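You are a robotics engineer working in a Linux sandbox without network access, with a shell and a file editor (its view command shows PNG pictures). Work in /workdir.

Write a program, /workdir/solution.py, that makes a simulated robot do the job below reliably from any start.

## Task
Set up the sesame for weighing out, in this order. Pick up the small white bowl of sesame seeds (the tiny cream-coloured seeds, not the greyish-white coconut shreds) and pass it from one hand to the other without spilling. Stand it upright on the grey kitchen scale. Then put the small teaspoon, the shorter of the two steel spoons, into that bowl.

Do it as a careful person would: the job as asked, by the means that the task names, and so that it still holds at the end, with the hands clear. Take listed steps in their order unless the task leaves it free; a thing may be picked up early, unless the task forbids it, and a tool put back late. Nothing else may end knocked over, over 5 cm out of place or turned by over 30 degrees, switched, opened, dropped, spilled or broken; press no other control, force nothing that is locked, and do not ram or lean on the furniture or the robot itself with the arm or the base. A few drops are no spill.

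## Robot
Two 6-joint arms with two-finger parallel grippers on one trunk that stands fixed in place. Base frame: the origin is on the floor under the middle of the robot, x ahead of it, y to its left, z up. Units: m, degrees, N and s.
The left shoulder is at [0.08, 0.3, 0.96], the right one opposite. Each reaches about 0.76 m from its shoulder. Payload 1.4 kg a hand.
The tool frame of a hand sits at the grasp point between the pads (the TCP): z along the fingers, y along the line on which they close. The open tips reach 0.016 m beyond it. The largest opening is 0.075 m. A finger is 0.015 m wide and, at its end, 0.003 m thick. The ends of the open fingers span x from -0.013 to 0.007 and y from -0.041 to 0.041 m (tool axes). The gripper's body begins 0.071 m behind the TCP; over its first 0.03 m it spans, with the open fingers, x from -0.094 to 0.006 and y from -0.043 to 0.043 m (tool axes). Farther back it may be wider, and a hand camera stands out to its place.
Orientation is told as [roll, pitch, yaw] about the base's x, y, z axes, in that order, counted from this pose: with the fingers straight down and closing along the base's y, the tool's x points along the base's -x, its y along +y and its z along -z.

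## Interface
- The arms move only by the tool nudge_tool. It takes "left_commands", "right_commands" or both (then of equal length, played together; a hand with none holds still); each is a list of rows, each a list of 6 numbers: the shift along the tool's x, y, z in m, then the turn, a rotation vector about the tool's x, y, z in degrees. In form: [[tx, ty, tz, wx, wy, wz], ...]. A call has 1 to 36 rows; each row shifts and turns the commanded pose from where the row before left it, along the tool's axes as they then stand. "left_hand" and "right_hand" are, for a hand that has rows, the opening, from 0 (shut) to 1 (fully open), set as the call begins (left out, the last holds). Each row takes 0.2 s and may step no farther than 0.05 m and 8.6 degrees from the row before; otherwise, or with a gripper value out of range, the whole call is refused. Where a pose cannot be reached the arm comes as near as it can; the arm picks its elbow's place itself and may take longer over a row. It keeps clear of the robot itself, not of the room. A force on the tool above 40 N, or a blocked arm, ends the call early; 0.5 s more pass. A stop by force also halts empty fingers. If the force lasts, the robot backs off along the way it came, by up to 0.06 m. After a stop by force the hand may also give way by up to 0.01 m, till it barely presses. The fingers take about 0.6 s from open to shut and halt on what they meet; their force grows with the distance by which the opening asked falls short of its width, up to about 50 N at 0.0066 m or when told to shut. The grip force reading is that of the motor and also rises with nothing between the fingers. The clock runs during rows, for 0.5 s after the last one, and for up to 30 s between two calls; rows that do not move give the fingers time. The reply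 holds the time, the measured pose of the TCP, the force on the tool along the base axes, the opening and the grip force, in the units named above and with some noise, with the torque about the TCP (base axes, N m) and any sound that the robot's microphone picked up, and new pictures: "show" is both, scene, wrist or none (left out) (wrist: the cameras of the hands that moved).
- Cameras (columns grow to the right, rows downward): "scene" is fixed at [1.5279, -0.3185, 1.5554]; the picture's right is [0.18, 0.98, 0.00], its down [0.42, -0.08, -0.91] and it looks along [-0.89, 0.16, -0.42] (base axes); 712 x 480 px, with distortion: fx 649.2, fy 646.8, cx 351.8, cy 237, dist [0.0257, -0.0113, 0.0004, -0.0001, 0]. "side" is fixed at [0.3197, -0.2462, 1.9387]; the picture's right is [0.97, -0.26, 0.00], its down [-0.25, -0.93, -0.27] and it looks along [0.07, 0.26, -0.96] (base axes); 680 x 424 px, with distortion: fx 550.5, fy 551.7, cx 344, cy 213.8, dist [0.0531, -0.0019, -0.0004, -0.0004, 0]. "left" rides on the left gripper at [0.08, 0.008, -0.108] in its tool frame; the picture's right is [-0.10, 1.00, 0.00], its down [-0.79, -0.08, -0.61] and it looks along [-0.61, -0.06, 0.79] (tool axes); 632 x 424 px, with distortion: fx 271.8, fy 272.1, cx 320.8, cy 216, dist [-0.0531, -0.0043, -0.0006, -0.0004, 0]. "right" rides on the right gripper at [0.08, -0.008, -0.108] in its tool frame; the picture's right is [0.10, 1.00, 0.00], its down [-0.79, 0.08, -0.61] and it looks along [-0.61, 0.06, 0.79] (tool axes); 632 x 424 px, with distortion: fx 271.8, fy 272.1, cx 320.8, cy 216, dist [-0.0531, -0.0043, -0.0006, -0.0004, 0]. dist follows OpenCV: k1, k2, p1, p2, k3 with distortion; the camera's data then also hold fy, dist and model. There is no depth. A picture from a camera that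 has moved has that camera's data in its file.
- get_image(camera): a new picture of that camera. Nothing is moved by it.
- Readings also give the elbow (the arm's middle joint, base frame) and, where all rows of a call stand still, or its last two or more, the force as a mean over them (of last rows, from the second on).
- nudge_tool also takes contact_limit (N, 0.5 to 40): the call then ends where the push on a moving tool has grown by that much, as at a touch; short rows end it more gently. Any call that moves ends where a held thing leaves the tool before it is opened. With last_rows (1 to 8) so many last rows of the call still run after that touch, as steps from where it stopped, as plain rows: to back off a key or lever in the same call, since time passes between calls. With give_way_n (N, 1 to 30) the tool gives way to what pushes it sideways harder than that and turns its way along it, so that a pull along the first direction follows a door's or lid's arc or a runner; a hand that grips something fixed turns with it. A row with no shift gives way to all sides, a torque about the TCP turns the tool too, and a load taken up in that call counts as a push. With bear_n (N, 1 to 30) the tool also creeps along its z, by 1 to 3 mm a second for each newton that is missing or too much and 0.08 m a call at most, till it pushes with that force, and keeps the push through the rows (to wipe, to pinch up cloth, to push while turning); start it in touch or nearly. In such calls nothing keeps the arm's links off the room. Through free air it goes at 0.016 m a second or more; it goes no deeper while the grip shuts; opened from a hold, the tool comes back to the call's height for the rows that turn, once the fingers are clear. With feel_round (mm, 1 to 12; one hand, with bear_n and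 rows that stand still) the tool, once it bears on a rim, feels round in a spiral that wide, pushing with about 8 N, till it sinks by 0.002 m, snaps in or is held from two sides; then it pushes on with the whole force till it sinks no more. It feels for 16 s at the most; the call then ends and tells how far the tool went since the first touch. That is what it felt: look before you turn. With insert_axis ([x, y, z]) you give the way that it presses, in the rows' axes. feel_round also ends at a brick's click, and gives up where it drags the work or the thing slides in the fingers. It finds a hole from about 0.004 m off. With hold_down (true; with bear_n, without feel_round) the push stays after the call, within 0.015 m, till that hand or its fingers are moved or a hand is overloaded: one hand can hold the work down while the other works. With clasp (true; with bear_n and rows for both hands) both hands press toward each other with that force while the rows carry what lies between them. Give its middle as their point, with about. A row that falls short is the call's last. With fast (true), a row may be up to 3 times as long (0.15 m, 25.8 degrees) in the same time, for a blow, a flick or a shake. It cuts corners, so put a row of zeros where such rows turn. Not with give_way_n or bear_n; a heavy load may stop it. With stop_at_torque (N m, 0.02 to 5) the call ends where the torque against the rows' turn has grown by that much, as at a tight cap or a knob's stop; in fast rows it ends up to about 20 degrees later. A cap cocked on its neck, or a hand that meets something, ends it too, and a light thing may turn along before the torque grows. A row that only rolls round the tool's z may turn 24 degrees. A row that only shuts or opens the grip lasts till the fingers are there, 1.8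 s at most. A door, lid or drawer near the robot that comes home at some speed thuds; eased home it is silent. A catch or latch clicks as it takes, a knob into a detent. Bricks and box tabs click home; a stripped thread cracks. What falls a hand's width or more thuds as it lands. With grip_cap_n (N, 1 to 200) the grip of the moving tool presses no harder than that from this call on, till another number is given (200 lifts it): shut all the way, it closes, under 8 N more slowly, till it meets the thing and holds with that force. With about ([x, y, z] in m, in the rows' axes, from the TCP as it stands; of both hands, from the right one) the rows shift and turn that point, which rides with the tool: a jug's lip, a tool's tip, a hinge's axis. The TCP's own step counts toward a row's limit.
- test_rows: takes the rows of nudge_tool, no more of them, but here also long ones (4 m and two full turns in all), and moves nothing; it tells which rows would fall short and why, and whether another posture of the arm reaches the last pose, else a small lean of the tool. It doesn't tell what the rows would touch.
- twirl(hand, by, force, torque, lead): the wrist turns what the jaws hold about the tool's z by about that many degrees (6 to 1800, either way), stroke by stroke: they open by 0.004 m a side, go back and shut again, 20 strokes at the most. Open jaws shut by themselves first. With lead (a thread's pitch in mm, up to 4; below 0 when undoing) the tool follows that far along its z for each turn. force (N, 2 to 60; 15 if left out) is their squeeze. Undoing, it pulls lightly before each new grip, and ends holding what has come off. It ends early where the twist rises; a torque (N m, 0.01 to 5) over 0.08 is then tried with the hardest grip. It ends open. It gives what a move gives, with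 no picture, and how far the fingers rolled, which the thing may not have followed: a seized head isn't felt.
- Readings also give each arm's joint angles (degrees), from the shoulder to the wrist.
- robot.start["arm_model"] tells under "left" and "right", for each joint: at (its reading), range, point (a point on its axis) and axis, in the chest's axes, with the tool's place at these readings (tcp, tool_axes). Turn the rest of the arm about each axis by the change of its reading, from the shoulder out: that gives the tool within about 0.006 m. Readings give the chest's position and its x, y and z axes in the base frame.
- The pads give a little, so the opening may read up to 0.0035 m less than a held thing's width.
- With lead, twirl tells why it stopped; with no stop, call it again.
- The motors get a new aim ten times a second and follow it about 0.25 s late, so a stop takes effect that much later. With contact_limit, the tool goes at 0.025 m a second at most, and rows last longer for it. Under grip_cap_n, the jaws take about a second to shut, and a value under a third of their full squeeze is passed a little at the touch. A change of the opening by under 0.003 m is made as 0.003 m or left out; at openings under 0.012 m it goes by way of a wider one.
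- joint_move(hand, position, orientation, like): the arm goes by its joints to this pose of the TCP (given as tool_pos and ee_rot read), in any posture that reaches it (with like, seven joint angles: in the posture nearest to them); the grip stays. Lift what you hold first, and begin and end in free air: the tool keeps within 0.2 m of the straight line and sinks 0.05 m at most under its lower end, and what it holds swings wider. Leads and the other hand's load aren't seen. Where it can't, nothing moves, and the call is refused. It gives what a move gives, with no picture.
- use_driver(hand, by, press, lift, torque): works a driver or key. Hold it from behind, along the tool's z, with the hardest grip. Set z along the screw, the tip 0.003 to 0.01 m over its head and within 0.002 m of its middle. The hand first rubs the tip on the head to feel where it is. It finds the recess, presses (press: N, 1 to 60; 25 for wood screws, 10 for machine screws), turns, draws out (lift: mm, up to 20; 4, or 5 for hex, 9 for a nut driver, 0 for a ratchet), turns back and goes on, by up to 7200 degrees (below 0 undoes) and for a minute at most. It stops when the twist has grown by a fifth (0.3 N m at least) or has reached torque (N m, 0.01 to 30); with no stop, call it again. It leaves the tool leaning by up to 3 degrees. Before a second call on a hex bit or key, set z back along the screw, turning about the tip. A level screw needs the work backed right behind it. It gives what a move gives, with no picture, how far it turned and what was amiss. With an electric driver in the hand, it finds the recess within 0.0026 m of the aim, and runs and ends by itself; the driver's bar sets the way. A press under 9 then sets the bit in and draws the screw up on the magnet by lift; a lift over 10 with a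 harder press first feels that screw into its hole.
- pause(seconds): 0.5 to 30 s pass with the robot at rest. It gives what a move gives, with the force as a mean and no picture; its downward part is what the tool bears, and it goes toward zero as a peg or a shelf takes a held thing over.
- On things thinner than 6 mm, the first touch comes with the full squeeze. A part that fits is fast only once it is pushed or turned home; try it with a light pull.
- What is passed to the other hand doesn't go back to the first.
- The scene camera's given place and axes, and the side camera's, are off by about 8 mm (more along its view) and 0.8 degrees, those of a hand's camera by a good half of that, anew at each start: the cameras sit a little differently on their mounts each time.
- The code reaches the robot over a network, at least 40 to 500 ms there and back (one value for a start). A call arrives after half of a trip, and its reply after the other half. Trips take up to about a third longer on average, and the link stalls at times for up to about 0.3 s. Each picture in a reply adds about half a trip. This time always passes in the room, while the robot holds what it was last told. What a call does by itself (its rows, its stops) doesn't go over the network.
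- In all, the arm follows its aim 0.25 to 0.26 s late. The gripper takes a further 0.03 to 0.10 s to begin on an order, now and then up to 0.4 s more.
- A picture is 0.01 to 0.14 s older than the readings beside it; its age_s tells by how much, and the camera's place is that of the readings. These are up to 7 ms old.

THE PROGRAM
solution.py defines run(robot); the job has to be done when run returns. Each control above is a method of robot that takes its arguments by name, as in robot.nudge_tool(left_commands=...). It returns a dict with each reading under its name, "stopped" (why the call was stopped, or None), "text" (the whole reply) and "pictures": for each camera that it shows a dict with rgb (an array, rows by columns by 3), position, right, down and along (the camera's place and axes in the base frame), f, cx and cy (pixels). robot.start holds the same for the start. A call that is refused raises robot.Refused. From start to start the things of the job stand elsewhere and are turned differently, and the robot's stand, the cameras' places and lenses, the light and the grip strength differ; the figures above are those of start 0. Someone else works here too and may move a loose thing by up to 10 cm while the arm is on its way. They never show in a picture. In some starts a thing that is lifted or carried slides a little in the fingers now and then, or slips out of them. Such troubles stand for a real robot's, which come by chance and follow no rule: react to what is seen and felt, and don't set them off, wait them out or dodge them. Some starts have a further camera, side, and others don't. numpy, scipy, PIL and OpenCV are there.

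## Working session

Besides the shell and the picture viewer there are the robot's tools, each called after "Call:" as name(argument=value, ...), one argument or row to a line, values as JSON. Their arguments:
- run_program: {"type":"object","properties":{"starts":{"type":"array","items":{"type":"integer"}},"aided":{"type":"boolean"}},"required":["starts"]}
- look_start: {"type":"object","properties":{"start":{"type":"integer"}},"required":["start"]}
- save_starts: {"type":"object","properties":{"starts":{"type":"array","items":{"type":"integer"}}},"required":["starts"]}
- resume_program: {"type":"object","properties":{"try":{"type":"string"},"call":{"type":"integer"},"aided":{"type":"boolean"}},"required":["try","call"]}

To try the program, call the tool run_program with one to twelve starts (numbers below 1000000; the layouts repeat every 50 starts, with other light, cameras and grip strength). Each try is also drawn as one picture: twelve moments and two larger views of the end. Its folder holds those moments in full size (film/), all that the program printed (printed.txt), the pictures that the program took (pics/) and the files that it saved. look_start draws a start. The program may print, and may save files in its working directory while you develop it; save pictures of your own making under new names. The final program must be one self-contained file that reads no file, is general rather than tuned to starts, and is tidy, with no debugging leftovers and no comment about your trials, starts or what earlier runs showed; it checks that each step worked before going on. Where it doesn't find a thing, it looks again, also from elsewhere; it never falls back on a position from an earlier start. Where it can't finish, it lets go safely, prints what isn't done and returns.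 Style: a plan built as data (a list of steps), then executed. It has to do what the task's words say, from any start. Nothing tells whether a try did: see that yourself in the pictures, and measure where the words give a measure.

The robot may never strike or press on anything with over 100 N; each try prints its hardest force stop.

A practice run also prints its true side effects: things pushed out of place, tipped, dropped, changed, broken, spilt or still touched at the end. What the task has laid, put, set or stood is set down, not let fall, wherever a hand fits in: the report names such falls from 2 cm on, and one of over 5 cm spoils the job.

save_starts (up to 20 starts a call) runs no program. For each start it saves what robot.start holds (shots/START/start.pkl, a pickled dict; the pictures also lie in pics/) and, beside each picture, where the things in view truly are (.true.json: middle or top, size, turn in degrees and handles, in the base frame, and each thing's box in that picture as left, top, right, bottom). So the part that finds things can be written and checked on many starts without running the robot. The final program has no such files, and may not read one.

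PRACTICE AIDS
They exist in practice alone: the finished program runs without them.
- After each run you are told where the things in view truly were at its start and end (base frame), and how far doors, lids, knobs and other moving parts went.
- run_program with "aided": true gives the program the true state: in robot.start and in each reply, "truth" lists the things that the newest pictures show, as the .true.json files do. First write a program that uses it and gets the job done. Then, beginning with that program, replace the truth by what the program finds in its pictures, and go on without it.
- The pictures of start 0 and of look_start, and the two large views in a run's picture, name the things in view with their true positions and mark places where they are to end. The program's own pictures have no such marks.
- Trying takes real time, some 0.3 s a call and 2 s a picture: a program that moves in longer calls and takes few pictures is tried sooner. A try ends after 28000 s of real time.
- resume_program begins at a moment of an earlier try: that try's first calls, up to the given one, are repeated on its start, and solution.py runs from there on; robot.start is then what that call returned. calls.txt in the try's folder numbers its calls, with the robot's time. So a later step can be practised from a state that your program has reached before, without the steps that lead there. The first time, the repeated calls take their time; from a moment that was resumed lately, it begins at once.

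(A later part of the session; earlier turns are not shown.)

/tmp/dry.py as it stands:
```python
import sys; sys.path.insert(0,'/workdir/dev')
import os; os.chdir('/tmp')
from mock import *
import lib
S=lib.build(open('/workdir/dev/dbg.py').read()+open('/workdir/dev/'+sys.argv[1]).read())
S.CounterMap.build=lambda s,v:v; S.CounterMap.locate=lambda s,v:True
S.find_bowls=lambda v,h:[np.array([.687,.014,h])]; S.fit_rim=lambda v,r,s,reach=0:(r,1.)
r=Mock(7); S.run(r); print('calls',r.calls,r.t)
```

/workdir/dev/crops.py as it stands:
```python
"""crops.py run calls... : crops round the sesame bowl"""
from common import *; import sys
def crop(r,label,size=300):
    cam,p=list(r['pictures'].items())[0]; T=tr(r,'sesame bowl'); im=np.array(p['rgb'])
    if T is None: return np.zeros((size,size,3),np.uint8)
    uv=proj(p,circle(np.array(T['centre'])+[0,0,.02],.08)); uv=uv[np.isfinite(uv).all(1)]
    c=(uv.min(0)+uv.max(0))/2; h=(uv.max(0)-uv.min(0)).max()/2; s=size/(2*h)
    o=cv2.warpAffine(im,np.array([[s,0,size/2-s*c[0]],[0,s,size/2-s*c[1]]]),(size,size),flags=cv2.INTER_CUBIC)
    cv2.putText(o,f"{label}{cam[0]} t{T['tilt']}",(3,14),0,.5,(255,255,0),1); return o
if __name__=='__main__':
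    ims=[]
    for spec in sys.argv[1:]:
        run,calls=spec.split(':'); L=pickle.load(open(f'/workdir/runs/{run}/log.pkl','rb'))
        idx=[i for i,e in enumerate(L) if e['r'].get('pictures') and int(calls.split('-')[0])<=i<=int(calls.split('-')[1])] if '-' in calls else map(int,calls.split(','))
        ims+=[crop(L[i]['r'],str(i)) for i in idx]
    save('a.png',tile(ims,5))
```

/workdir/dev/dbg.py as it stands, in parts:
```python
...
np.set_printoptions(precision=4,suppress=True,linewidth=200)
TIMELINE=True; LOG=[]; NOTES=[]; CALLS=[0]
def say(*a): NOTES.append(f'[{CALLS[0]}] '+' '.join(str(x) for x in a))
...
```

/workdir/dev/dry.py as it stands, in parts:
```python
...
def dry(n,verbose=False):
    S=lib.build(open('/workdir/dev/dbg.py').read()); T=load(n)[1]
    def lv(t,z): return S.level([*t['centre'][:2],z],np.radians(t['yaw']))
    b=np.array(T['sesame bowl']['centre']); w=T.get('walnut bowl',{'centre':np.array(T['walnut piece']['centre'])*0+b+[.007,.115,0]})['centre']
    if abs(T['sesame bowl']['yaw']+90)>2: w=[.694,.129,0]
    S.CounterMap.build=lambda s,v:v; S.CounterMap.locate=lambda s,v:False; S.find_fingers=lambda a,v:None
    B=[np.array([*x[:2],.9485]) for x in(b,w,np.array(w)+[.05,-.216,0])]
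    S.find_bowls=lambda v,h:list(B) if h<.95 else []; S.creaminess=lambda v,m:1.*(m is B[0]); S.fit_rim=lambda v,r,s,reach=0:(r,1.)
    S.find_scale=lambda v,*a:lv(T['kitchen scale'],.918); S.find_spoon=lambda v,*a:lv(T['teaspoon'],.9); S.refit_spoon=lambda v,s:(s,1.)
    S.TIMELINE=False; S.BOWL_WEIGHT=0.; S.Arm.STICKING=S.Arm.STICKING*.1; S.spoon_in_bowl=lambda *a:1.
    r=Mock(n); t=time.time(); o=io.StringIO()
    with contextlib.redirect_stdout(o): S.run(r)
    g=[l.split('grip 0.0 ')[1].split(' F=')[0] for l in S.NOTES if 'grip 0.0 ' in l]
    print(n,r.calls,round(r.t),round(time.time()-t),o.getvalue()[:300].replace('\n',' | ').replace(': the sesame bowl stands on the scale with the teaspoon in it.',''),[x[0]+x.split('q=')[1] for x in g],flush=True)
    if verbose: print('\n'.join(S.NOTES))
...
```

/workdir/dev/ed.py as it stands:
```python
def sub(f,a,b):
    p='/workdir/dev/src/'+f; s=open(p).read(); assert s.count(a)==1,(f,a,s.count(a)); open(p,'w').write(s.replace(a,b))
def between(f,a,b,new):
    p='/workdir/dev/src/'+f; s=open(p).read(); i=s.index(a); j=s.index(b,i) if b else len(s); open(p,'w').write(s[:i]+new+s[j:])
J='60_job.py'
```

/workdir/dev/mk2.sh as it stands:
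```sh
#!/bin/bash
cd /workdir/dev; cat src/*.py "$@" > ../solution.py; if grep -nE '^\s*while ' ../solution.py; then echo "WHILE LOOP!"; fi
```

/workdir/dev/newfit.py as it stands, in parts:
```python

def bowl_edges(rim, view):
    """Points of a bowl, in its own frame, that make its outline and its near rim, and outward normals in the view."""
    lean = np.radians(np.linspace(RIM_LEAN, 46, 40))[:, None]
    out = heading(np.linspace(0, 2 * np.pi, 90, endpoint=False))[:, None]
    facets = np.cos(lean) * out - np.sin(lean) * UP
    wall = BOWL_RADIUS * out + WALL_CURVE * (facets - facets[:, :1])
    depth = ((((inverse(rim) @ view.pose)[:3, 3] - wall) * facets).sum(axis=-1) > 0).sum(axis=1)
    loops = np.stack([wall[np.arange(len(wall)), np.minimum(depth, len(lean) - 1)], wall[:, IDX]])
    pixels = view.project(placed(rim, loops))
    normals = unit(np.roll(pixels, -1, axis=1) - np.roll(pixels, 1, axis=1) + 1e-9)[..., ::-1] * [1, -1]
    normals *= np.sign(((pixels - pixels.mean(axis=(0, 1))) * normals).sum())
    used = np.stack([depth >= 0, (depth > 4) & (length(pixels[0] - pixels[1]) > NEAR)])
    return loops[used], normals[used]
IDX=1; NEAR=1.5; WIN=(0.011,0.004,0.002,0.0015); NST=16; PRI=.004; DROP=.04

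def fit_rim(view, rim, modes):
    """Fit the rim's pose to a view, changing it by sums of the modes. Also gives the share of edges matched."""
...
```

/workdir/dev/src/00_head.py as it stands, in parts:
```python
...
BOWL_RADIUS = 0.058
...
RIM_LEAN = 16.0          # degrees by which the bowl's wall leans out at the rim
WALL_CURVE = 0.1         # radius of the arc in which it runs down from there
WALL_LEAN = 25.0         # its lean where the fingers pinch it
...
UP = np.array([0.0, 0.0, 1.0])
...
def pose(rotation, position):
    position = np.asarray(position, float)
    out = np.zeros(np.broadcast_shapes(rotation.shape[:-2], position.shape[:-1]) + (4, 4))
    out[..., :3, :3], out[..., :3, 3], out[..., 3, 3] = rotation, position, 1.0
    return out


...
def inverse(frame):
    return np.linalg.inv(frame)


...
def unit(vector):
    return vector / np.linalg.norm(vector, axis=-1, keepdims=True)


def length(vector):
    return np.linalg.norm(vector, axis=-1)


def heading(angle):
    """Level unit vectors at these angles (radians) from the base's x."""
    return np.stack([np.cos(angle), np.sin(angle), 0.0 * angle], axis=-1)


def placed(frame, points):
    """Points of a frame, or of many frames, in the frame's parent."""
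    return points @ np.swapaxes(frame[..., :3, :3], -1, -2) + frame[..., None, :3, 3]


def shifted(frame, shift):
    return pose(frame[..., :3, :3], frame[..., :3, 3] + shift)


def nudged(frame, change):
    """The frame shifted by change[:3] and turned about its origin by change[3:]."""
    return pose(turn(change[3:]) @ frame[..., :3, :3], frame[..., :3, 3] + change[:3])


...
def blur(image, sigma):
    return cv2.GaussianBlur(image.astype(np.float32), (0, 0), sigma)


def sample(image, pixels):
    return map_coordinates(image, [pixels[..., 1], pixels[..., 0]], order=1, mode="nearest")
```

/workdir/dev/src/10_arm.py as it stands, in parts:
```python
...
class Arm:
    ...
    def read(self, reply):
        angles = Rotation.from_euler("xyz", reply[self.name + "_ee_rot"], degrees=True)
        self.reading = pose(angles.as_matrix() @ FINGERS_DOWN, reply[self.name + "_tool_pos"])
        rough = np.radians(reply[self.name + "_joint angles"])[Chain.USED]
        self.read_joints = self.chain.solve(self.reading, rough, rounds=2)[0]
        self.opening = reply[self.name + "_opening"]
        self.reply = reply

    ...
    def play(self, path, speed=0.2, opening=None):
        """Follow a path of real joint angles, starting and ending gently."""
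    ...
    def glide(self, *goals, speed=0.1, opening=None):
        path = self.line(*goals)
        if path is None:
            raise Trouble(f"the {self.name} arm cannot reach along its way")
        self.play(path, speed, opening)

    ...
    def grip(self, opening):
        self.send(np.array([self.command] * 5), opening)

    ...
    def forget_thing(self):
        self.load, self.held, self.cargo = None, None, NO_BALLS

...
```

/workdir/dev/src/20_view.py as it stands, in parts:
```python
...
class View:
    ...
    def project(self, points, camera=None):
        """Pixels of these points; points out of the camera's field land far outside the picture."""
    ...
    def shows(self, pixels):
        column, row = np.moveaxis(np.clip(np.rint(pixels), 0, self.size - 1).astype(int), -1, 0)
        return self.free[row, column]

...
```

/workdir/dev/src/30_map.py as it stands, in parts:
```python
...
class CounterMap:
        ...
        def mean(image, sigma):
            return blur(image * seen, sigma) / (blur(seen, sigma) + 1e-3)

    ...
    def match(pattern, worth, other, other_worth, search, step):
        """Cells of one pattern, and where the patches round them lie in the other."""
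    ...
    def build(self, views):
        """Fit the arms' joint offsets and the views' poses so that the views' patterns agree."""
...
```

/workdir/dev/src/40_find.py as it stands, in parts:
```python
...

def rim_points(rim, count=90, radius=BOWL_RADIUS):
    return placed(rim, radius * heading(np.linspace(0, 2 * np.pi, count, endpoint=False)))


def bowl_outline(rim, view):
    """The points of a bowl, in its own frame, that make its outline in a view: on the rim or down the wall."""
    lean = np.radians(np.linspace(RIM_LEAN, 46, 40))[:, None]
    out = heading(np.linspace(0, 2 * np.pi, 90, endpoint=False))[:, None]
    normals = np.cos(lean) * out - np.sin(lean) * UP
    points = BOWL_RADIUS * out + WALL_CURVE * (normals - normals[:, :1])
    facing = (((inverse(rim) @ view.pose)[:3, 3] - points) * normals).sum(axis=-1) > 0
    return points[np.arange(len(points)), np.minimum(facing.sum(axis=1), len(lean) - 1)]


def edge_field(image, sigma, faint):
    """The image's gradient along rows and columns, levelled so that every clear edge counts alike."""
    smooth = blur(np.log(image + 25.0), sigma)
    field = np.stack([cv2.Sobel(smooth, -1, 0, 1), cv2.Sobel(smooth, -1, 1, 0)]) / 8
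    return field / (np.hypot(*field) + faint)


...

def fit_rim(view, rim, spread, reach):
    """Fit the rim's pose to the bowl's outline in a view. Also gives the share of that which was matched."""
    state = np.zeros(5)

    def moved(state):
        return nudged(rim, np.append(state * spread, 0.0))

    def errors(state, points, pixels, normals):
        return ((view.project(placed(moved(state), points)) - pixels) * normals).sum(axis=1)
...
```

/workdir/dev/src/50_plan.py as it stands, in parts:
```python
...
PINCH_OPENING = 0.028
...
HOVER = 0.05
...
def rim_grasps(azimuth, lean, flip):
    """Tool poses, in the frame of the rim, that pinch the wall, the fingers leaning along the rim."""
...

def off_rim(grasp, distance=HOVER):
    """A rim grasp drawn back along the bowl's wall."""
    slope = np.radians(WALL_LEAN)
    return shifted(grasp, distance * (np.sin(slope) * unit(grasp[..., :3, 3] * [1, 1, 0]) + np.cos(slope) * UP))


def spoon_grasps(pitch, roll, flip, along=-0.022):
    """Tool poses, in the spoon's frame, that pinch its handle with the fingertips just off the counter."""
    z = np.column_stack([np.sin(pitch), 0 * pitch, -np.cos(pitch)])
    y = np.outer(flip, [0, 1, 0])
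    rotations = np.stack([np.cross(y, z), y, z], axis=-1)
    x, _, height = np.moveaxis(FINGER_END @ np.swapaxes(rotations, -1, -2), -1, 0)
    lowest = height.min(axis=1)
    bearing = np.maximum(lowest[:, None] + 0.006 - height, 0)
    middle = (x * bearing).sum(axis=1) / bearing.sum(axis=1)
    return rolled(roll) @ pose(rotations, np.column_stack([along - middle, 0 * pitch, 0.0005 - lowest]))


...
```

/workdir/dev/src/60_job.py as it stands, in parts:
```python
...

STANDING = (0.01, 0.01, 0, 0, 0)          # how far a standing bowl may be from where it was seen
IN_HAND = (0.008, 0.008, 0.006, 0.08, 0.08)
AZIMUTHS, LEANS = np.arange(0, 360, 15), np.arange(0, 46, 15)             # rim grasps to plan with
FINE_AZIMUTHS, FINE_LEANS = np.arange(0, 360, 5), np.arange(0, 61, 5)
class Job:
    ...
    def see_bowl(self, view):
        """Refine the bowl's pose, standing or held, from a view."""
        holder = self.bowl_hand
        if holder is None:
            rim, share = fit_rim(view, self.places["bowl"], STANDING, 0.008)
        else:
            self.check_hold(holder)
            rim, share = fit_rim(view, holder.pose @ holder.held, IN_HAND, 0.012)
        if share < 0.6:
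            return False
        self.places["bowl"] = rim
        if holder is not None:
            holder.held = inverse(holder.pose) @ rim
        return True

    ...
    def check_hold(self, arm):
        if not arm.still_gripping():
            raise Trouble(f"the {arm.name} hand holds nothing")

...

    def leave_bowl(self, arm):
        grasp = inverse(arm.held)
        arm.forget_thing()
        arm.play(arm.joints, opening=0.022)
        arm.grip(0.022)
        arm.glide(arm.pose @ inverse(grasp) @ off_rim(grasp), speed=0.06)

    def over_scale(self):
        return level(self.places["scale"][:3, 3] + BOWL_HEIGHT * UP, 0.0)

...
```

```bash
cd /workdir/dev && python - <<'EOF'
from ed import *
F='40_find.py'
between(F,'def bowl_outline','def edge_field','''def bowl_edges(rim, view):
    """A bowl's outline and near rim in a view: their points in its own frame, and outward normals in the picture."""
    lean = np.radians(np.linspace(RIM_LEAN, 46, 40))[:, None]
    out = heading(np.linspace(0, 2 * np.pi, 90, endpoint=False))[:, None]
    facets = np.cos(lean) * out - np.sin(lean) * UP
    wall = BOWL_RADIUS * out + WALL_CURVE * (facets - facets[:, :1])
    in_sight = ((((inverse(rim) @ view.pose)[:3, 3] - wall) * facets).sum(axis=-1) > 0).sum(axis=1)
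    loops = np.stack([wall[np.arange(len(wall)), np.minimum(in_sight, len(lean) - 1)], wall[:, 1]])
    pixels = view.project(placed(rim, loops))
    normals = unit(np.roll(pixels, -1, axis=1) - np.roll(pixels, 1, axis=1) + 1e-9)[..., ::-1] * [1, -1]
    normals *= np.sign(((pixels - pixels.mean(axis=(0, 1))) * normals).sum())
    used = np.stack([np.full(len(wall), True), (in_sight > 4) & (length(pixels[0] - pixels[1]) > 1.5)])
    return loops[used], normals[used]


''')
between(F,'def fit_rim',None,'''def fit_rim(view, rim, play):
    """Fit the rim's pose to a view by sums of the changes in play. Also gives the share of edges that match."""
    shade = blur(view.rgb.mean(axis=2) / 150, 0.7)

    def moved(state):
        return nudged(rim, state @ play)

    def errors(state, points, pixels, normals):
        return ((view.project(placed(moved(state), points)) - pixels) * normals).sum(axis=1)

    def costs(state, finds, width):
        misses = errors(state, *finds)
        return np.concatenate([state, np.sign(misses) * np.sqrt(np.log1p((misses / width) ** 2))])

    def refine(state):
        for window in (0.011, 0.004, 0.002, 0.0015):
            points, normals = bowl_edges(moved(state), view)
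            span = max(2.0, window * view.focal[0] / length(rim[:3, 3] - view.pose[:3, 3]))
            steps = np.arange(-span, span, 0.25)
            scan = view.project(placed(moved(state), points))[:, None] + steps[:, None] * normals[:, None]
            drop = sample(shade, scan - 0.7 * normals[:, None]) - sample(shade, scan + 0.7 * normals[:, None])
            best = (np.sqrt(np.maximum(drop, 0)) * (1 - 0.5 * (steps / span) ** 2)).argmax(axis=1)
            shown = view.shows(scan).all(axis=1)
            which = np.flatnonzero(shown & (drop[np.arange(len(best)), best] > 0.04))
            finds = (points[which], scan[which, best[which]], normals[which])
            state = least_squares(costs, state, args=(finds, max(0.8, span / 4)), max_nfev=15).x
        misses, count = errors(state, *finds), max(shown.sum(), 40)
        return np.exp(-misses ** 2).sum() / count - 0.004 * state @ state, state, (np.abs(misses) < 1.2).sum() / count

    starts = np.vstack([np.zeros(len(play)), 1.2 * np.random.default_rng(0).normal(size=(30, len(play)))])
    _, state, share = max(map(refine, starts), key=lambda fit: fit[0])
    return moved(state), share


def play_in_hand(tool, rim):
    """How a pinched bowl may be off: by the hand's own error, by turns about the pinch, by a slide down its wall."""
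    lever = rim[:3, 3] - tool[:3, 3]
    out = -np.sign(tool[:3, 1] @ lever) * tool[:3, 1]
    along = unit(np.cross(UP, out))
    spins = np.array([0.06 * out, 0.02 * along, 0.06 * UP, -0.004 / WALL_CURVE * along])
    shifts = np.cross(spins, lever) + np.outer([0, 0, 0, 0.004], np.cross(along, out))
    return np.vstack([0.003 * np.eye(6)[:3], np.hstack([shifts, spins])])


''')
sub(F,'def rim_points','PLAY_STANDING = np.eye(6)[:3] * [[0.008], [0.008], [0.001]]\n\n\ndef rim_points')
between(J,'STANDING = (0.01','AZIMUTHS, LEANS','')
between(J,'        if holder is None:\n            rim, share','        self.places["bowl"] = rim\n        if holder','''        if holder is None:
            rim, share = fit_rim(view, self.places["bowl"], PLAY_STANDING)
            rim[2, 3] = self.places["bowl"][2, 3]
        else:
            self.check_hold(holder)
            guess = holder.pose @ holder.held
            rim, share = fit_rim(view, guess, play_in_hand(holder.pose, guess))
        if share < 0.7:
            return False
''')
s=open('dry.py').read().replace("S.fit_rim=lambda v,r,s,reach=0:(r,1.)","S.fit_rim=lambda v,r,s:(r.copy(),1.)"); open('dry.py','w').write(s)
EOF
python - <<'EOF'
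import sys; sys.path.insert(0,'/workdir/dev')
from common import *; import lib
S=lib.build()
g=S.rim_grasps(np.array([3.]),np.array([.3]),np.array([-1]))[0]; print(np.round(S.play_in_hand(g,np.eye(4))*1e3,1)); print(g[:3,3])
EOF
python crops.py 015_start6:72,81,107,118 015_start4:72,81 015_start5:94,104 015_start9:72,85
```

```text
[[  3.    0.    0.    0.    0.    0. ]
 [  0.    3.    0.    0.    0.    0. ]
 [  0.    0.    3.    0.    0.    0. ]
 [ -0.3  -0.6   0.4 -53.8   7.7 -25.4]
 [ -0.2   0.    1.   -2.8 -19.8   0. ]
 [  0.9   2.9  -0.    0.    0.   60. ]
 [  2.1  -0.3  -5.6   5.6  39.6  -0. ]]
[-0.04796624  0.01431223 -0.011782  ]
```

View /workdir/view/a.png

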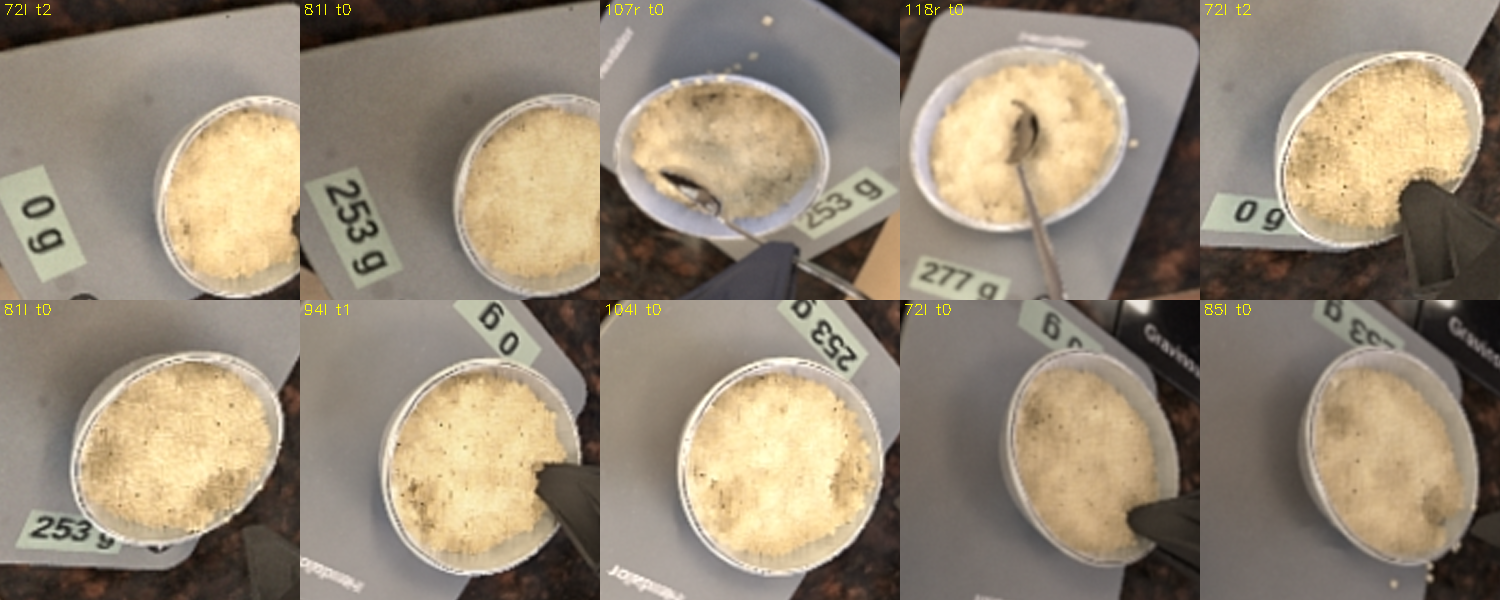

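```bash
cd /workdir/dev && python - <<'EOF'
from ed import *
between('50_plan.py','def off_rim','def spoon_grasps','''def off_rim(grasp, distance=HOVER, lean=WALL_LEAN):
    """A rim grasp drawn up and out, along the bowl's wall unless another lean is given."""
    across = grasp[..., :3, 1] * [1, 1, 0]
    out = unit(across * (across * grasp[..., :3, 3]).sum(axis=-1, keepdims=True))
    return shifted(grasp, distance * (np.sin(np.radians(lean)) * out + np.cos(np.radians(lean)) * UP))


''')
between(J,'    def leave_bowl','    def over_scale','''    def leave_bowl(self, arm):
        """Open, and draw out slowly and steeply, so that no seeds are carried over the rim."""
        grasp = inverse(arm.held)
        arm.forget_thing()
        arm.play(arm.joints, opening=PINCH_OPENING)
        arm.grip(PINCH_OPENING)
        arm.glide(arm.pose @ inverse(grasp) @ off_rim(grasp, 0.046, 11.0), speed=0.03)

''')
s=open('dbg.py').read().replace('TIMELINE=True','TIMELINE=False'); open('dbg.py','w').write(s)
EOF
(timeout 300 python dry.py 7 11 12 > /tmp/b.txt 2>&1 &); timeout 300 python dry.py 13 14 15; sleep 2; cat /tmp/b.txt; ./mk2.sh dbg.py
```

```text
13 100 179 9 Done |  ['l[ 18  54  43  48  74 -64]', 'r[30 35 67 42 77 26]', 'l[ 15  20  95  48  80 -29]']
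14 99 167 9 Done |  ['l[ 21  50  47  60  76 -98]', 'r[23 34 66 56 74 30]', 'l[ 20   3 118  29  97  12]']
15 101 176 9 Done |  ['l[ 25  58  41  34  70 -51]', 'r[21 41 56 49 72 18]', 'l[ 25  42  62  69  61 -75]']
7 100 178 9 Done |  ['l[ 29  57  46  23  85 -35]', 'r[27 40 63 35 60  4]', 'r[ 50  42  68  31 101  13]']
11 100 179 9 Done |  ['l[ 25  58  41  34  70 -51]', 'r[27 40 62 35 60  4]', 'l[ 27  32  81  56 129  73]']
12 101 171 9 Done |  ['l[ 29  53  44  50  79 -64]', 'r[30 35 67 42 77 26]', 'l[ 30  16 101  61 120  86]']
```

Call:
run_program(
  starts=[7,11,12,13,14,15,16,17],
  aided=true,
)

```text
start 7: the program ran to its end; ended at 306 s after 112 calls; force stops 0; side effects: none; picture: runs/016_start7/film.png
truly, at the start (base frame, m): sesame bowl middle [0.687, 0.014, 0.925], turned -90.0 degrees; kitchen scale middle [0.516, -0.109, 0.909], turned 179.0 degrees; teaspoon middle [0.461, 0.132, 0.907], turned 33.0 degrees; kitchen scale tare button middle [0.462, -0.023, 0.919], slid to -0.0 (shut 0.0, open 0.002); walnut piece middle [0.654, 0.136, 0.93], turned -79.0 degrees; walnut piece middle [0.674, 0.154, 0.929], turned -87.0 degrees; right island unit drawer middle [0.602, -0.55, 0.779], slid to 0.0 (shut 0.0, open 0.475); walnut piece middle [0.682, 0.169, 0.932], turned -64.0 degrees; walnut half middle [0.664, 0.119, 0.93], turned -99.0 degrees; walnut half middle [0.677, 0.133, 0.933], turned -91.0 degrees; hob power key middle [0.684, -0.46, 0.906], slid to -0.0 (shut 0.0, open 0.002); walnut piece middle [0.692, 0.166, 0.925], turned -88.0 degrees; walnut piece middle [0.693, 0.156, 0.927], turned -65.0 degrees; walnut piece middle [0.672, 0.099, 0.927], turned -66.0 degrees; walnut bowl middle [0.694, 0.129, 0.925],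 turned -90.0 degrees; hob minus key middle [0.684, -0.5, 0.906], slid to -0.0 (shut 0.0, open 0.002)
truly, at the end (base frame, m): sesame bowl middle [0.51, -0.108, 0.943], turned -46.0 degrees; kitchen scale middle [0.516, -0.109, 0.909], turned 179.0 degrees; teaspoon middle [0.472, -0.104, 0.966], turned -14.0 degrees; hob power key middle [0.684, -0.46, 0.906], slid to -0.0 (shut 0.0, open 0.002); hob minus key middle [0.684, -0.5, 0.906], slid to -0.0 (shut 0.0, open 0.002); hob plus key middle [0.684, -0.54, 0.906], slid to -0.0 (shut 0.0, open 0.002); kitchen scale tare button middle [0.462, -0.023, 0.919], slid to -0.0 (shut 0.0, open 0.002); walnut piece middle [0.654, 0.136, 0.93], turned -79.0 degrees; walnut piece middle [0.682, 0.169, 0.932], turned -64.0 degrees; walnut piece middle [0.674, 0.154, 0.929], turned -87.0 degrees; hob one zone key middle [0.684, -0.6, 0.906], slid to -0.0 (shut 0.0, open 0.002); right island unit drawer middle [0.602, -0.55, 0.779], slid to 0.0 (shut 0.0, open 0.475); walnut piece middle [0.692, 0.166, 0.925], turned -88.0 degrees; walnut half middle [0.677, 0.133, 0.933], turned -91.0 degrees; walnut half middle [0.664, 0.119, 0.93], turned -99.0 degrees; walnut piece middle [0.693, 0.156, 0.927], turned -65.0 degrees
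truly, parts that move: kitchen scale tare button slides from 0 (shut) to 2 (open) mm: -0 at the start, -0 to -0 on the way, -0 at the end; right island unit drawer slides from 0 (shut) to 475 (open) mm: 0 at the start, 0 to 0 on the way, 0 at the end; hob power key slides from 0 (shut) to 2 (open) mm: -0 at the start, -0 to -0 on the way, -0 at the end; hob minus key slides from 0 (shut) to 2 (open) mm: -0 at the start, -0 to -0 on the way, -0 at the end; hob plus key slides from 0 (shut) to 2 (open) mm: -0 at the start, -0 to -0 on the way, -0 at the end; hob one zone key slides from 0 (shut) to 2 (open) mm: -0 at the start, -0 to -0 on the way, -0 at the end
Done: the sesame bowl stands on the scale with the teaspoon in it.

start 11: the program ran to its end; ended at 302 s after 125 calls; force stops 0; side effects: none; picture: runs/016_start11/film.png
truly, at the start (base frame, m): sesame bowl middle [0.687, 0.014, 0.925], turned -90.0 degrees; kitchen scale middle [0.512, -0.136, 0.909], turned -9.0 degrees; teaspoon middle [0.473, 0.153, 0.907], turned -130.0 degrees; kitchen scale tare button middle [0.552, -0.23, 0.919], slid to -0.0 (shut 0.0, open 0.002); walnut piece middle [0.654, 0.136, 0.93], turned -79.0 degrees; walnut piece middle [0.66, 0.137, 0.926], turned -87.0 degrees; walnut piece middle [0.674, 0.154, 0.929], turned -87.0 degrees; walnut half middle [0.67, 0.136, 0.922], turned 44.0 degrees; walnut piece middle [0.682, 0.169, 0.932], turned -64.0 degrees; walnut half middle [0.664, 0.119, 0.93], turned -99.0 degrees; right island unit drawer middle [0.602, -0.55, 0.779], slid to 0.0 (shut 0.0, open 0.475); walnut piece middle [0.682, 0.145, 0.918], turned 143.0 degrees; walnut half middle [0.677, 0.133, 0.933], turned -91.0 degrees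; walnut piece middle [0.692, 0.166, 0.925], turned -88.0 degrees; hob power key middle [0.684, -0.46, 0.906], slid to -0.0 (shut 0.0, open 0.002); walnut piece middle [0.693, 0.156, 0.927], turned -65.0 degrees
truly, at the end (base frame, m): sesame bowl middle [0.51, -0.136, 0.943], turned -131.0 degrees; kitchen scale middle [0.512, -0.136, 0.909], turned -9.0 degrees; teaspoon middle [0.537, -0.148, 0.965], turned 150.0 degrees; kitchen scale tare button middle [0.552, -0.23, 0.919], slid to -0.0 (shut 0.0, open 0.002); hob power key middle [0.684, -0.46, 0.906], slid to -0.0 (shut 0.0, open 0.002); hob minus key middle [0.684, -0.5, 0.906], slid to -0.0 (shut 0.0, open 0.002); walnut piece middle [0.654, 0.136, 0.93], turned -79.0 degrees; walnut piece middle [0.682, 0.169, 0.932], turned -64.0 degrees; walnut piece middle [0.674, 0.154, 0.929], turned -87.0 degrees; walnut piece middle [0.66, 0.137, 0.926], turned -87.0 degrees; walnut piece middle [0.692, 0.166, 0.925], turned -88.0 degrees; walnut half middle [0.67, 0.136, 0.922], turned 44.0 degrees; walnut half middle [0.677, 0.133, 0.933], turned -91.0 degrees; walnut half middle [0.664, 0.119, 0.93], turned -99.0 degrees; walnut piece middle [0.693, 0.156, 0.927], turned -65.0 degrees; walnut piece middle [0.682, 0.145, 0.918], turned 143.0 degrees
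truly, parts that move: kitchen scale tare button slides from 0 (shut) to 2 (open) mm: -0 at the start, -0 to -0 on the way, -0 at the end; right island unit drawer slides from 0 (shut) to 475 (open) mm: 0 at the start, 0 to 0 on the way, 0 at the end; hob power key slides from 0 (shut) to 2 (open) mm: -0 at the start, -0 to -0 on the way, -0 at the end; hob minus key slides from 0 (shut) to 2 (open) mm: -0 at the start, -0 to -0 on the way, -0 at the end; hob plus key slides from 0 (shut) to 2 (open) mm: -0 at the start, -0 to -0 on the way, -0 at the end
Done: the sesame bowl stands on the scale with the teaspoon in it.

start 12: the program ran to its end; ended at 279 s after 113 calls; force stops 0; side effects: none; picture: runs/016_start12/film.png
truly, at the start (base frame, m): sesame bowl middle [0.637, 0.014, 0.925], turned -90.0 degrees; kitchen scale middle [0.396, -0.149, 0.909], turned 3.0 degrees; teaspoon middle [0.37, 0.152, 0.907], turned -123.0 degrees; kitchen scale tare button middle [0.455, -0.232, 0.919], slid to -0.0 (shut 0.0, open 0.002); walnut piece middle [0.604, 0.136, 0.93], turned -79.0 degrees; walnut piece middle [0.624, 0.154, 0.929], turned -87.0 degrees; walnut half middle [0.614, 0.119, 0.93], turned -99.0 degrees; walnut piece middle [0.632, 0.169, 0.932], turned -64.0 degrees; walnut half middle [0.62, 0.136, 0.922], turned 44.0 degrees; walnut half middle [0.627, 0.133, 0.933], turned -91.0 degrees; walnut piece middle [0.632, 0.145, 0.918], turned 143.0 degrees; walnut piece middle [0.642, 0.166, 0.925], turned -88.0 degrees; walnut piece middle [0.643, 0.156, 0.927], turned -65.0 degrees; walnut half middle [0.631, 0.133, 0.911], turned -97.0 degrees; walnut piece middle [0.622, 0.099, 0.927], turned -66.0 degrees; walnut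 half middle [0.637, 0.11, 0.932], turned -99.0 degrees
truly, at the end (base frame, m): sesame bowl middle [0.398, -0.149, 0.943], turned -113.0 degrees; kitchen scale middle [0.396, -0.149, 0.909], turned 3.0 degrees; teaspoon middle [0.427, -0.17, 0.966], turned 144.0 degrees; kitchen scale tare button middle [0.455, -0.232, 0.919], slid to -0.0 (shut 0.0, open 0.002); hob power key middle [0.634, -0.46, 0.906], slid to -0.0 (shut 0.0, open 0.002); hob minus key middle [0.634, -0.5, 0.906], slid to -0.0 (shut 0.0, open 0.002); hob plus key middle [0.634, -0.54, 0.906], slid to -0.0 (shut 0.0, open 0.002); walnut piece middle [0.632, 0.169, 0.932], turned -64.0 degrees; walnut piece middle [0.604, 0.136, 0.93], turned -79.0 degrees; walnut piece middle [0.624, 0.154, 0.929], turned -87.0 degrees; walnut piece middle [0.642, 0.166, 0.925], turned -88.0 degrees; hob one zone key middle [0.634, -0.6, 0.906], slid to -0.0 (shut 0.0, open 0.002); walnut piece middle [0.643, 0.156, 0.927], turned -65.0 degrees; walnut half middle [0.627, 0.133, 0.933], turned -91.0 degrees; walnut half middle [0.62, 0.136, 0.922], turned 44.0 degrees; walnut half middle [0.614, 0.119, 0.93], turned -99.0 degrees
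truly, parts that move: kitchen scale tare button slides from 0 (shut) to 2 (open) mm: -0 at the start, -0 to -0 on the way, -0 at the end; right island unit drawer slides from 0 (shut) to 475 (open) mm: 0 at the start, 0 to 0 on the way, 0 at the end; hob power key slides from 0 (shut) to 2 (open) mm: -0 at the start, -0 to -0 on the way, -0 at the end; hob minus key slides from 0 (shut) to 2 (open) mm: -0 at the start, -0 to -0 on the way, -0 at the end; hob plus key slides from 0 (shut) to 2 (open) mm: -0 at the start, -0 to -0 on the way, -0 at the end; hob one zone key slides from 0 (shut) to 2 (open) mm: -0 at the start, -0 to -0 on the way, -0 at the end
Done: the sesame bowl stands on the scale with the teaspoon in it.

start 13: the program ran to its end; ended at 349 s after 129 calls; force stops 0; side effects: none; picture: runs/016_start13/film.png
truly, at the start (base frame, m): sesame bowl middle [0.687, 0.114, 0.925], turned -90.0 degrees; kitchen scale middle [0.492, -0.141, 0.909], turned 50.0 degrees; teaspoon middle [0.421, 0.208, 0.907], turned 135.0 degrees; kitchen scale tare button middle [0.593, -0.155, 0.919], slid to -0.0 (shut 0.0, open 0.002); right island unit drawer middle [0.602, -0.45, 0.779], slid to 0.0 (shut 0.0, open 0.475); walnut piece middle [0.654, 0.236, 0.93], turned -79.0 degrees; walnut piece middle [0.66, 0.237, 0.926], turned -87.0 degrees; walnut half middle [0.664, 0.219, 0.93], turned -99.0 degrees; walnut half middle [0.67, 0.236, 0.922], turned 44.0 degrees; walnut piece middle [0.674, 0.254, 0.929], turned -87.0 degrees; walnut half middle [0.677, 0.233, 0.933], turned -91.0 degrees; walnut half middle [0.681, 0.233, 0.911], turned -97.0 degrees; walnut piece middle [0.682, 0.269, 0.932], turned -64.0 degrees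; walnut piece middle [0.682, 0.245, 0.918], turned 143.0 degrees; walnut piece middle [0.672, 0.199, 0.927], turned -66.0 degrees; hob power key middle [0.684, -0.36, 0.906], slid to -0.0 (shut 0.0, open 0.002)
truly, at the end (base frame, m): sesame bowl middle [0.49, -0.14, 0.943], turned -149.0 degrees; kitchen scale middle [0.492, -0.141, 0.909], turned 50.0 degrees; teaspoon middle [0.521, -0.157, 0.967], turned 162.0 degrees; walnut piece middle [0.654, 0.236, 0.93], turned -79.0 degrees; walnut piece middle [0.66, 0.237, 0.926], turned -87.0 degrees; walnut piece middle [0.674, 0.254, 0.929], turned -87.0 degrees; walnut piece middle [0.682, 0.269, 0.932], turned -64.0 degrees; walnut half middle [0.664, 0.219, 0.93], turned -99.0 degrees; walnut half middle [0.677, 0.233, 0.933], turned -91.0 degrees; walnut half middle [0.67, 0.236, 0.922], turned 44.0 degrees; walnut piece middle [0.692, 0.266, 0.925], turned -88.0 degrees; walnut piece middle [0.693, 0.256, 0.927], turned -65.0 degrees; walnut piece middle [0.682, 0.245, 0.918], turned 143.0 degrees; walnut piece middle [0.672, 0.199, 0.927], turned -66.0 degrees; walnut half middle [0.681, 0.233, 0.911], turned -97.0 degrees; walnut half middle [0.687, 0.21, 0.932], turned -99.0 degrees
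truly, parts that move: kitchen scale tare button slides from 0 (shut) to 2 (open) mm: -0 at the start, -0 to -0 on the way, -0 at the end; right island unit drawer slides from 0 (shut) to 475 (open) mm: 0 at the start, 0 to 0 on the way, 0 at the end; hob power key slides from 0 (shut) to 2 (open) mm: -0 at the start, -0 to -0 on the way, -0 at the end; hob minus key slides from 0 (shut) to 2 (open) mm: -0 at the start, -0 to -0 on the way, -0 at the end; hob plus key slides from 0 (shut) to 2 (open) mm: -0 at the start, -0 to -0 on the way, -0 at the end; hob one zone key slides from 0 (shut) to 2 (open) mm: -0 at the start, -0 to -0 on the way, -0 at the end; hob two zone key slides from 0 (shut) to 2 (open) mm: -0 at the start, -0 to -0 on the way, -0 at the end; hob three zone key slides from 0 (shut) to 2 (open) mm: -0 at the start, -0 to -0 on the way, -0 at the end
STOPPED 91 stopped in row 7 (left hand): the held thing left the tool; the commanded pose is now the measured one
Could not pick up the teaspoon: the left arm was stopped: stopped in row 7 (left hand): the held thing left the tool; the commanded pose is now the measured one.
Done: the sesame bowl stands on the scale with the teaspoon in it.

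start 14: the program ran to its end; ended at 333 s after 132 calls; force stops 0; side effects: none; picture: runs/016_start14/film.png
truly, at the start (base frame, m): sesame bowl middle [0.637, 0.064, 0.925], turned -90.0 degrees; kitchen scale middle [0.374, -0.167, 0.909], turned 178.0 degrees; teaspoon middle [0.375, 0.189, 0.907], turned 173.0 degrees; walnut piece middle [0.604, 0.186, 0.93], turned -79.0 degrees; walnut piece middle [0.624, 0.204, 0.929], turned -87.0 degrees; walnut half middle [0.614, 0.169, 0.93], turned -99.0 degrees; walnut piece middle [0.632, 0.219, 0.932], turned -64.0 degrees; walnut half middle [0.627, 0.183, 0.933], turned -91.0 degrees; walnut piece middle [0.642, 0.216, 0.925], turned -88.0 degrees; walnut piece middle [0.643, 0.206, 0.927], turned -65.0 degrees; walnut piece middle [0.622, 0.149, 0.927], turned -66.0 degrees; walnut half middle [0.637, 0.16, 0.932], turned -99.0 degrees; walnut bowl middle [0.644, 0.179, 0.925], turned -90.0 degrees; walnut piece middle [0.632, 0.144, 0.926], turned -89.0 degrees; walnut piece middle [0.649, 0.182, 0.929], turned -97.0 degrees; walnut piece middle [0.658, 0.205, 0.927], turned -91.0 degrees
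truly, at the end (base frame, m): sesame bowl middle [0.373, -0.167, 0.943], turned -161.0 degrees; kitchen scale middle [0.374, -0.167, 0.909], turned 179.0 degrees; teaspoon middle [0.398, -0.197, 0.966], turned 129.0 degrees; hob power key middle [0.634, -0.41, 0.906], slid to -0.0 (shut 0.0, open 0.002); hob minus key middle [0.634, -0.45, 0.906], slid to -0.0 (shut 0.0, open 0.002); walnut piece middle [0.604, 0.186, 0.93], turned -79.0 degrees; walnut piece middle [0.632, 0.219, 0.932], turned -64.0 degrees; walnut piece middle [0.624, 0.204, 0.929], turned -87.0 degrees; hob plus key middle [0.634, -0.49, 0.906], slid to -0.0 (shut 0.0, open 0.002); kitchen scale tare button middle [0.321, -0.08, 0.919], slid to -0.0 (shut 0.0, open 0.002); walnut half middle [0.627, 0.183, 0.933], turned -91.0 degrees; walnut half middle [0.614, 0.169, 0.93], turned -99.0 degrees; walnut piece middle [0.642, 0.216, 0.925], turned -88.0 degrees; walnut piece middle [0.643, 0.206, 0.927], turned -65.0 degrees; hob one zone key middle [0.634, -0.55, 0.906], slid to -0.0 (shut 0.0, open 0.002); walnut piece middle [0.662, 0.215, 0.928], turned -44.0 degrees
truly, parts that move: hob power key slides from 0 (shut) to 2 (open) mm: -0 at the start, -0 to -0 on the way, -0 at the end; hob minus key slides from 0 (shut) to 2 (open) mm: -0 at the start, -0 to -0 on the way, -0 at the end; hob plus key slides from 0 (shut) to 2 (open) mm: -0 at the start, -0 to -0 on the way, -0 at the end; kitchen scale tare button slides from 0 (shut) to 2 (open) mm: -0 at the start, -0 to -0 on the way, -0 at the end; hob one zone key slides from 0 (shut) to 2 (open) mm: -0 at the start, -0 to -0 on the way, -0 at the end; hob two zone key slides from 0 (shut) to 2 (open) mm: -0 at the start, -0 to -0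 on the way, -0 at the end; hob three zone key slides from 0 (shut) to 2 (open) mm: -0 at the start, -0 to -0 on the way, -0 at the end
Could not stand the bowl on the scale: the scale is not where it was.
Could not stand the bowl on the scale: the scale is not where it was.
Done: the sesame bowl stands on the scale with the teaspoon in it.

start 15: the program ran to its end; ended at 409 s after 159 calls; force stops 0; side effects: none; picture: runs/016_start15/film.png
truly, at the start (base frame, m): sesame bowl middle [0.687, 0.014, 0.925], turned -90.0 degrees; kitchen scale middle [0.47, -0.144, 0.909], turned -92.0 degrees; teaspoon middle [0.47, 0.083, 0.907], turned 78.0 degrees; kitchen scale tare button middle [0.382, -0.195, 0.919], slid to -0.0 (shut 0.0, open 0.002); walnut piece middle [0.654, 0.136, 0.93], turned -79.0 degrees; walnut piece middle [0.674, 0.154, 0.929], turned -87.0 degrees; walnut piece middle [0.682, 0.169, 0.932], turned -64.0 degrees; walnut half middle [0.664, 0.119, 0.93], turned -99.0 degrees; right island unit drawer middle [0.602, -0.55, 0.779], slid to 0.0 (shut 0.0, open 0.475); walnut half middle [0.677, 0.133, 0.933], turned -91.0 degrees; hob power key middle [0.684, -0.46, 0.906], slid to -0.0 (shut 0.0, open 0.002); walnut piece middle [0.692, 0.166, 0.925], turned -88.0 degrees; walnut piece middle [0.693, 0.156, 0.927], turned -65.0 degrees; walnut piece middle [0.672, 0.099, 0.927], turned -66.0 degrees; walnut bowl middle [0.694, 0.129, 0.925], turned -90.0 degrees; walnut piece middle [0.708, 0.155, 0.927], turned -91.0 degrees
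truly, at the end (base frame, m): sesame bowl middle [0.473, -0.145, 0.943], turned -137.0 degrees; kitchen scale middle [0.47, -0.144, 0.909], turned -92.0 degrees; teaspoon middle [0.453, 0.071, 0.907], turned -6.0 degrees; kitchen scale tare button middle [0.382, -0.195, 0.919], slid to -0.0 (shut 0.0, open 0.002); hob power key middle [0.684, -0.46, 0.906], slid to -0.0 (shut 0.0, open 0.002); hob minus key middle [0.684, -0.5, 0.906], slid to -0.0 (shut 0.0, open 0.002); hob plus key middle [0.684, -0.54, 0.906], slid to -0.0 (shut 0.0, open 0.002); walnut piece middle [0.654, 0.136, 0.93], turned -79.0 degrees; walnut piece middle [0.682, 0.169, 0.932], turned -64.0 degrees; walnut piece middle [0.674, 0.154, 0.929], turned -87.0 degrees; hob one zone key middle [0.684, -0.6, 0.906], slid to -0.0 (shut 0.0, open 0.002); walnut piece middle [0.692, 0.166, 0.925], turned -88.0 degrees; walnut half middle [0.677, 0.133, 0.933], turned -91.0 degrees; walnut half middle [0.664, 0.119, 0.93], turned -99.0 degrees; walnut piece middle [0.693, 0.156, 0.927], turned -65.0 degrees; right island unit drawer middle [0.602, -0.55, 0.779], slid to 0.0 (shut 0.0, open 0.475)
truly, parts that move: kitchen scale tare button slides from 0 (shut) to 2 (open) mm: -0 at the start, -0 to -0 on the way, -0 at the end; right island unit drawer slides from 0 (shut) to 475 (open) mm: 0 at the start, 0 to 0 on the way, 0 at the end; hob power key slides from 0 (shut) to 2 (open) mm: -0 at the start, -0 to -0 on the way, -0 at the end; hob minus key slides from 0 (shut) to 2 (open) mm: -0 at the start, -0 to -0 on the way, -0 at the end; hob plus key slides from 0 (shut) to 2 (open) mm: -0 at the start, -0 to -0 on the way, -0 at the end; hob one zone key slides from 0 (shut) to 2 (open) mm: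 -0 at the start, -0 to -0 on the way, -0 at the end
Could not pick up the teaspoon: the teaspoon has moved.
Could not pick up the teaspoon: the left hand holds nothing.
STOPPED 104 stopped in row 1 (left hand): the held thing left the tool; the commanded pose is now the measured one
Could not find the teaspoon: the left arm was stopped: stopped in row 1 (left hand): the held thing left the tool; the commanded pose is now the measured one.
Could not pick up the teaspoon: the teaspoon has moved.
Could not pick up the teaspoon: the teaspoon has moved.
Could not pick up the teaspoon: the teaspoon has moved.
Could not pick up the teaspoon: the teaspoon has moved.
Could not pick up the teaspoon: the teaspoon has moved.
Could not pick up the teaspoon: the teaspoon has moved.
Could not pick up the teaspoon: the teaspoon has moved.
Could not pick up the teaspoon: the teaspoon has moved.
Not done: pick up the teaspoon; put the teaspoon into the bowl; check the result and clear the hands.

start 16: the program ran to its end; ended at 309 s after 116 calls; force stops 0; side effects: none; picture: runs/016_start16/film.png
truly, at the start (base frame, m): sesame bowl middle [0.687, 0.014, 0.925], turned -90.0 degrees; kitchen scale middle [0.48, -0.126, 0.909], turned 91.0 degrees; teaspoon middle [0.401, 0.065, 0.907], turned 51.0 degrees; kitchen scale tare button middle [0.565, -0.07, 0.919], slid to -0.0 (shut 0.0, open 0.002); walnut piece middle [0.654, 0.136, 0.93], turned -79.0 degrees; walnut piece middle [0.674, 0.154, 0.929], turned -87.0 degrees; right island unit drawer middle [0.602, -0.55, 0.779], slid to 0.0 (shut 0.0, open 0.475); walnut piece middle [0.682, 0.169, 0.932], turned -64.0 degrees; walnut half middle [0.664, 0.119, 0.93], turned -99.0 degrees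; walnut piece middle [0.682, 0.145, 0.918], turned 143.0 degrees; walnut half middle [0.677, 0.133, 0.933], turned -91.0 degrees; hob power key middle [0.684, -0.46, 0.906], slid to -0.0 (shut 0.0, open 0.002); walnut piece middle [0.692, 0.166, 0.925], turned -88.0 degrees; walnut piece middle [0.693, 0.156, 0.927], turned -65.0 degrees; walnut piece middle [0.672, 0.099, 0.927], turned -66.0 degrees; walnut bowl middle [0.694, 0.129, 0.925], turned -90.0 degrees
truly, at the end (base frame, m): sesame bowl middle [0.455, -0.177, 0.943], turned -148.0 degrees; kitchen scale middle [0.458, -0.176, 0.909], turned 86.0 degrees; teaspoon middle [0.443, -0.214, 0.966], turned 76.0 degrees; kitchen scale tare button middle [0.548, -0.126, 0.919], slid to -0.0 (shut 0.0, open 0.002); hob power key middle [0.684, -0.46, 0.906], slid to -0.0 (shut 0.0, open 0.002); hob minus key middle [0.684, -0.5, 0.906], slid to -0.0 (shut 0.0, open 0.002); walnut piece middle [0.654, 0.136, 0.93], turned -79.0 degrees; hob plus key middle [0.684, -0.54, 0.906], slid to -0.0 (shut 0.0, open 0.002); walnut piece middle [0.682, 0.169, 0.932], turned -64.0 degrees; walnut piece middle [0.674, 0.154, 0.929], turned -87.0 degrees; walnut piece middle [0.692, 0.166, 0.925], turned -88.0 degrees; walnut half middle [0.677, 0.133, 0.933], turned -91.0 degrees; walnut half middle [0.664, 0.119, 0.93], turned -99.0 degrees; walnut piece middle [0.693, 0.156, 0.927], turned -65.0 degrees; walnut piece middle [0.682, 0.145, 0.918], turned 143.0 degrees; hob one zone key middle [0.684, -0.6, 0.906], slid to -0.0 (shut 0.0, open 0.002)
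truly, parts that move: kitchen scale tare button slides from 0 (shut) to 2 (open) mm: -0 at the start, -0 to -0 on the way, -0 at the end; right island unit drawer slides from 0 (shut) to 475 (open) mm: 0 at the start, 0 to 0 on the way, 0 at the end; hob power key slides from 0 (shut) to 2 (open) mm: -0 at the start, -0 to -0 on the way, -0 at the end; hob minus key slides from 0 (shut) to 2 (open) mm: -0 at the start, -0 to -0 on the way, -0 at the end; hob plus key slides from 0 (shut) to 2 (open) mm: -0 at the start, -0 to -0 on the way, -0 at the end; hob one zone key slides from 0 (shut) to 2 (open) mm: -0 at the start, -0 to -0 on the way, -0 at the end
Done: the sesame bowl stands on the scale with the teaspoon in it.

start 17: the program ran to its end; ended at 286 s after 114 calls; force stops 0; side effects: none; picture: runs/016_start17/film.png
truly, at the start (base frame, m): sesame bowl middle [0.687, 0.014, 0.925], turned -90.0 degrees; kitchen scale middle [0.497, -0.218, 0.909], turned 120.0 degrees; teaspoon middle [0.487, 0.009, 0.907], turned 35.0 degrees; kitchen scale tare button middle [0.544, -0.127, 0.919], slid to -0.0 (shut 0.0, open 0.002); walnut piece middle [0.654, 0.136, 0.93], turned -79.0 degrees; walnut piece middle [0.674, 0.154, 0.929], turned -87.0 degrees; right island unit drawer middle [0.602, -0.55, 0.779], slid to 0.0 (shut 0.0, open 0.475); walnut piece middle [0.682, 0.169, 0.932], turned -64.0 degrees; walnut half middle [0.664, 0.119, 0.93], turned -99.0 degrees; hob power key middle [0.684, -0.46, 0.906], slid to -0.0 (shut 0.0, open 0.002); walnut half middle [0.677, 0.133, 0.933], turned -91.0 degrees; walnut piece middle [0.693, 0.156, 0.927], turned -65.0 degrees; walnut piece middle [0.672, 0.099, 0.927],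 turned -66.0 degrees; hob minus key middle [0.684, -0.5, 0.906], slid to -0.0 (shut 0.0, open 0.002); walnut bowl middle [0.694, 0.129, 0.925], turned -90.0 degrees; walnut piece middle [0.708, 0.155, 0.927], turned -91.0 degrees
truly, at the end (base frame, m): sesame bowl middle [0.499, -0.219, 0.943], turned -159.0 degrees; kitchen scale middle [0.497, -0.218, 0.909], turned 120.0 degrees; teaspoon middle [0.47, -0.199, 0.966], turned -39.0 degrees; kitchen scale tare button middle [0.544, -0.127, 0.919], slid to -0.0 (shut 0.0, open 0.002); hob power key middle [0.684, -0.46, 0.906], slid to -0.0 (shut 0.0, open 0.002); hob minus key middle [0.684, -0.5, 0.906], slid to -0.0 (shut 0.0, open 0.002); hob plus key middle [0.684, -0.54, 0.906], slid to -0.0 (shut 0.0, open 0.002); walnut piece middle [0.654, 0.136, 0.93], turned -79.0 degrees; walnut piece middle [0.682, 0.169, 0.932], turned -64.0 degrees; hob one zone key middle [0.684, -0.6, 0.906], slid to -0.0 (shut 0.0, open 0.002); walnut piece middle [0.674, 0.154, 0.929], turned -87.0 degrees; right island unit drawer middle [0.602, -0.55, 0.779], slid to 0.0 (shut 0.0, open 0.475); walnut half middle [0.677, 0.133, 0.933], turned -91.0 degrees; walnut half middle [0.664, 0.119, 0.93], turned -99.0 degrees; walnut piece middle [0.693, 0.156, 0.927], turned -65.0 degrees
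truly, parts that move: kitchen scale tare button slides from 0 (shut) to 2 (open) mm: -0 at the start, -0 to -0 on the way, -0 at the end; right island unit drawer slides from 0 (shut) to 475 (open) mm: 0 at the start, 0 to 0 on the way, 0 at the end; hob power key slides from 0 (shut) to 2 (open) mm: -0 at the start, -0 to -0 on the way, -0 at the end; hob minus key slides from 0 (shut) to 2 (open) mm: -0 at the start, -0 to -0 on the way, -0 at the end; hob plus key slides from 0 (shut) to 2 (open) mm: -0 at the start, -0 to -0 on the way, -0 at the end; hob one zone key slides from 0 (shut) to 2 (open) mm: -0 at the start, -0 to -0 on the way, -0 at the end; hob two zone key slides from 0 (shut) to 2 (open) mm: -0 at the start, -0 to -0 on the way, -0 at the end
Done: the sesame bowl stands on the scale with the teaspoon in it.
```

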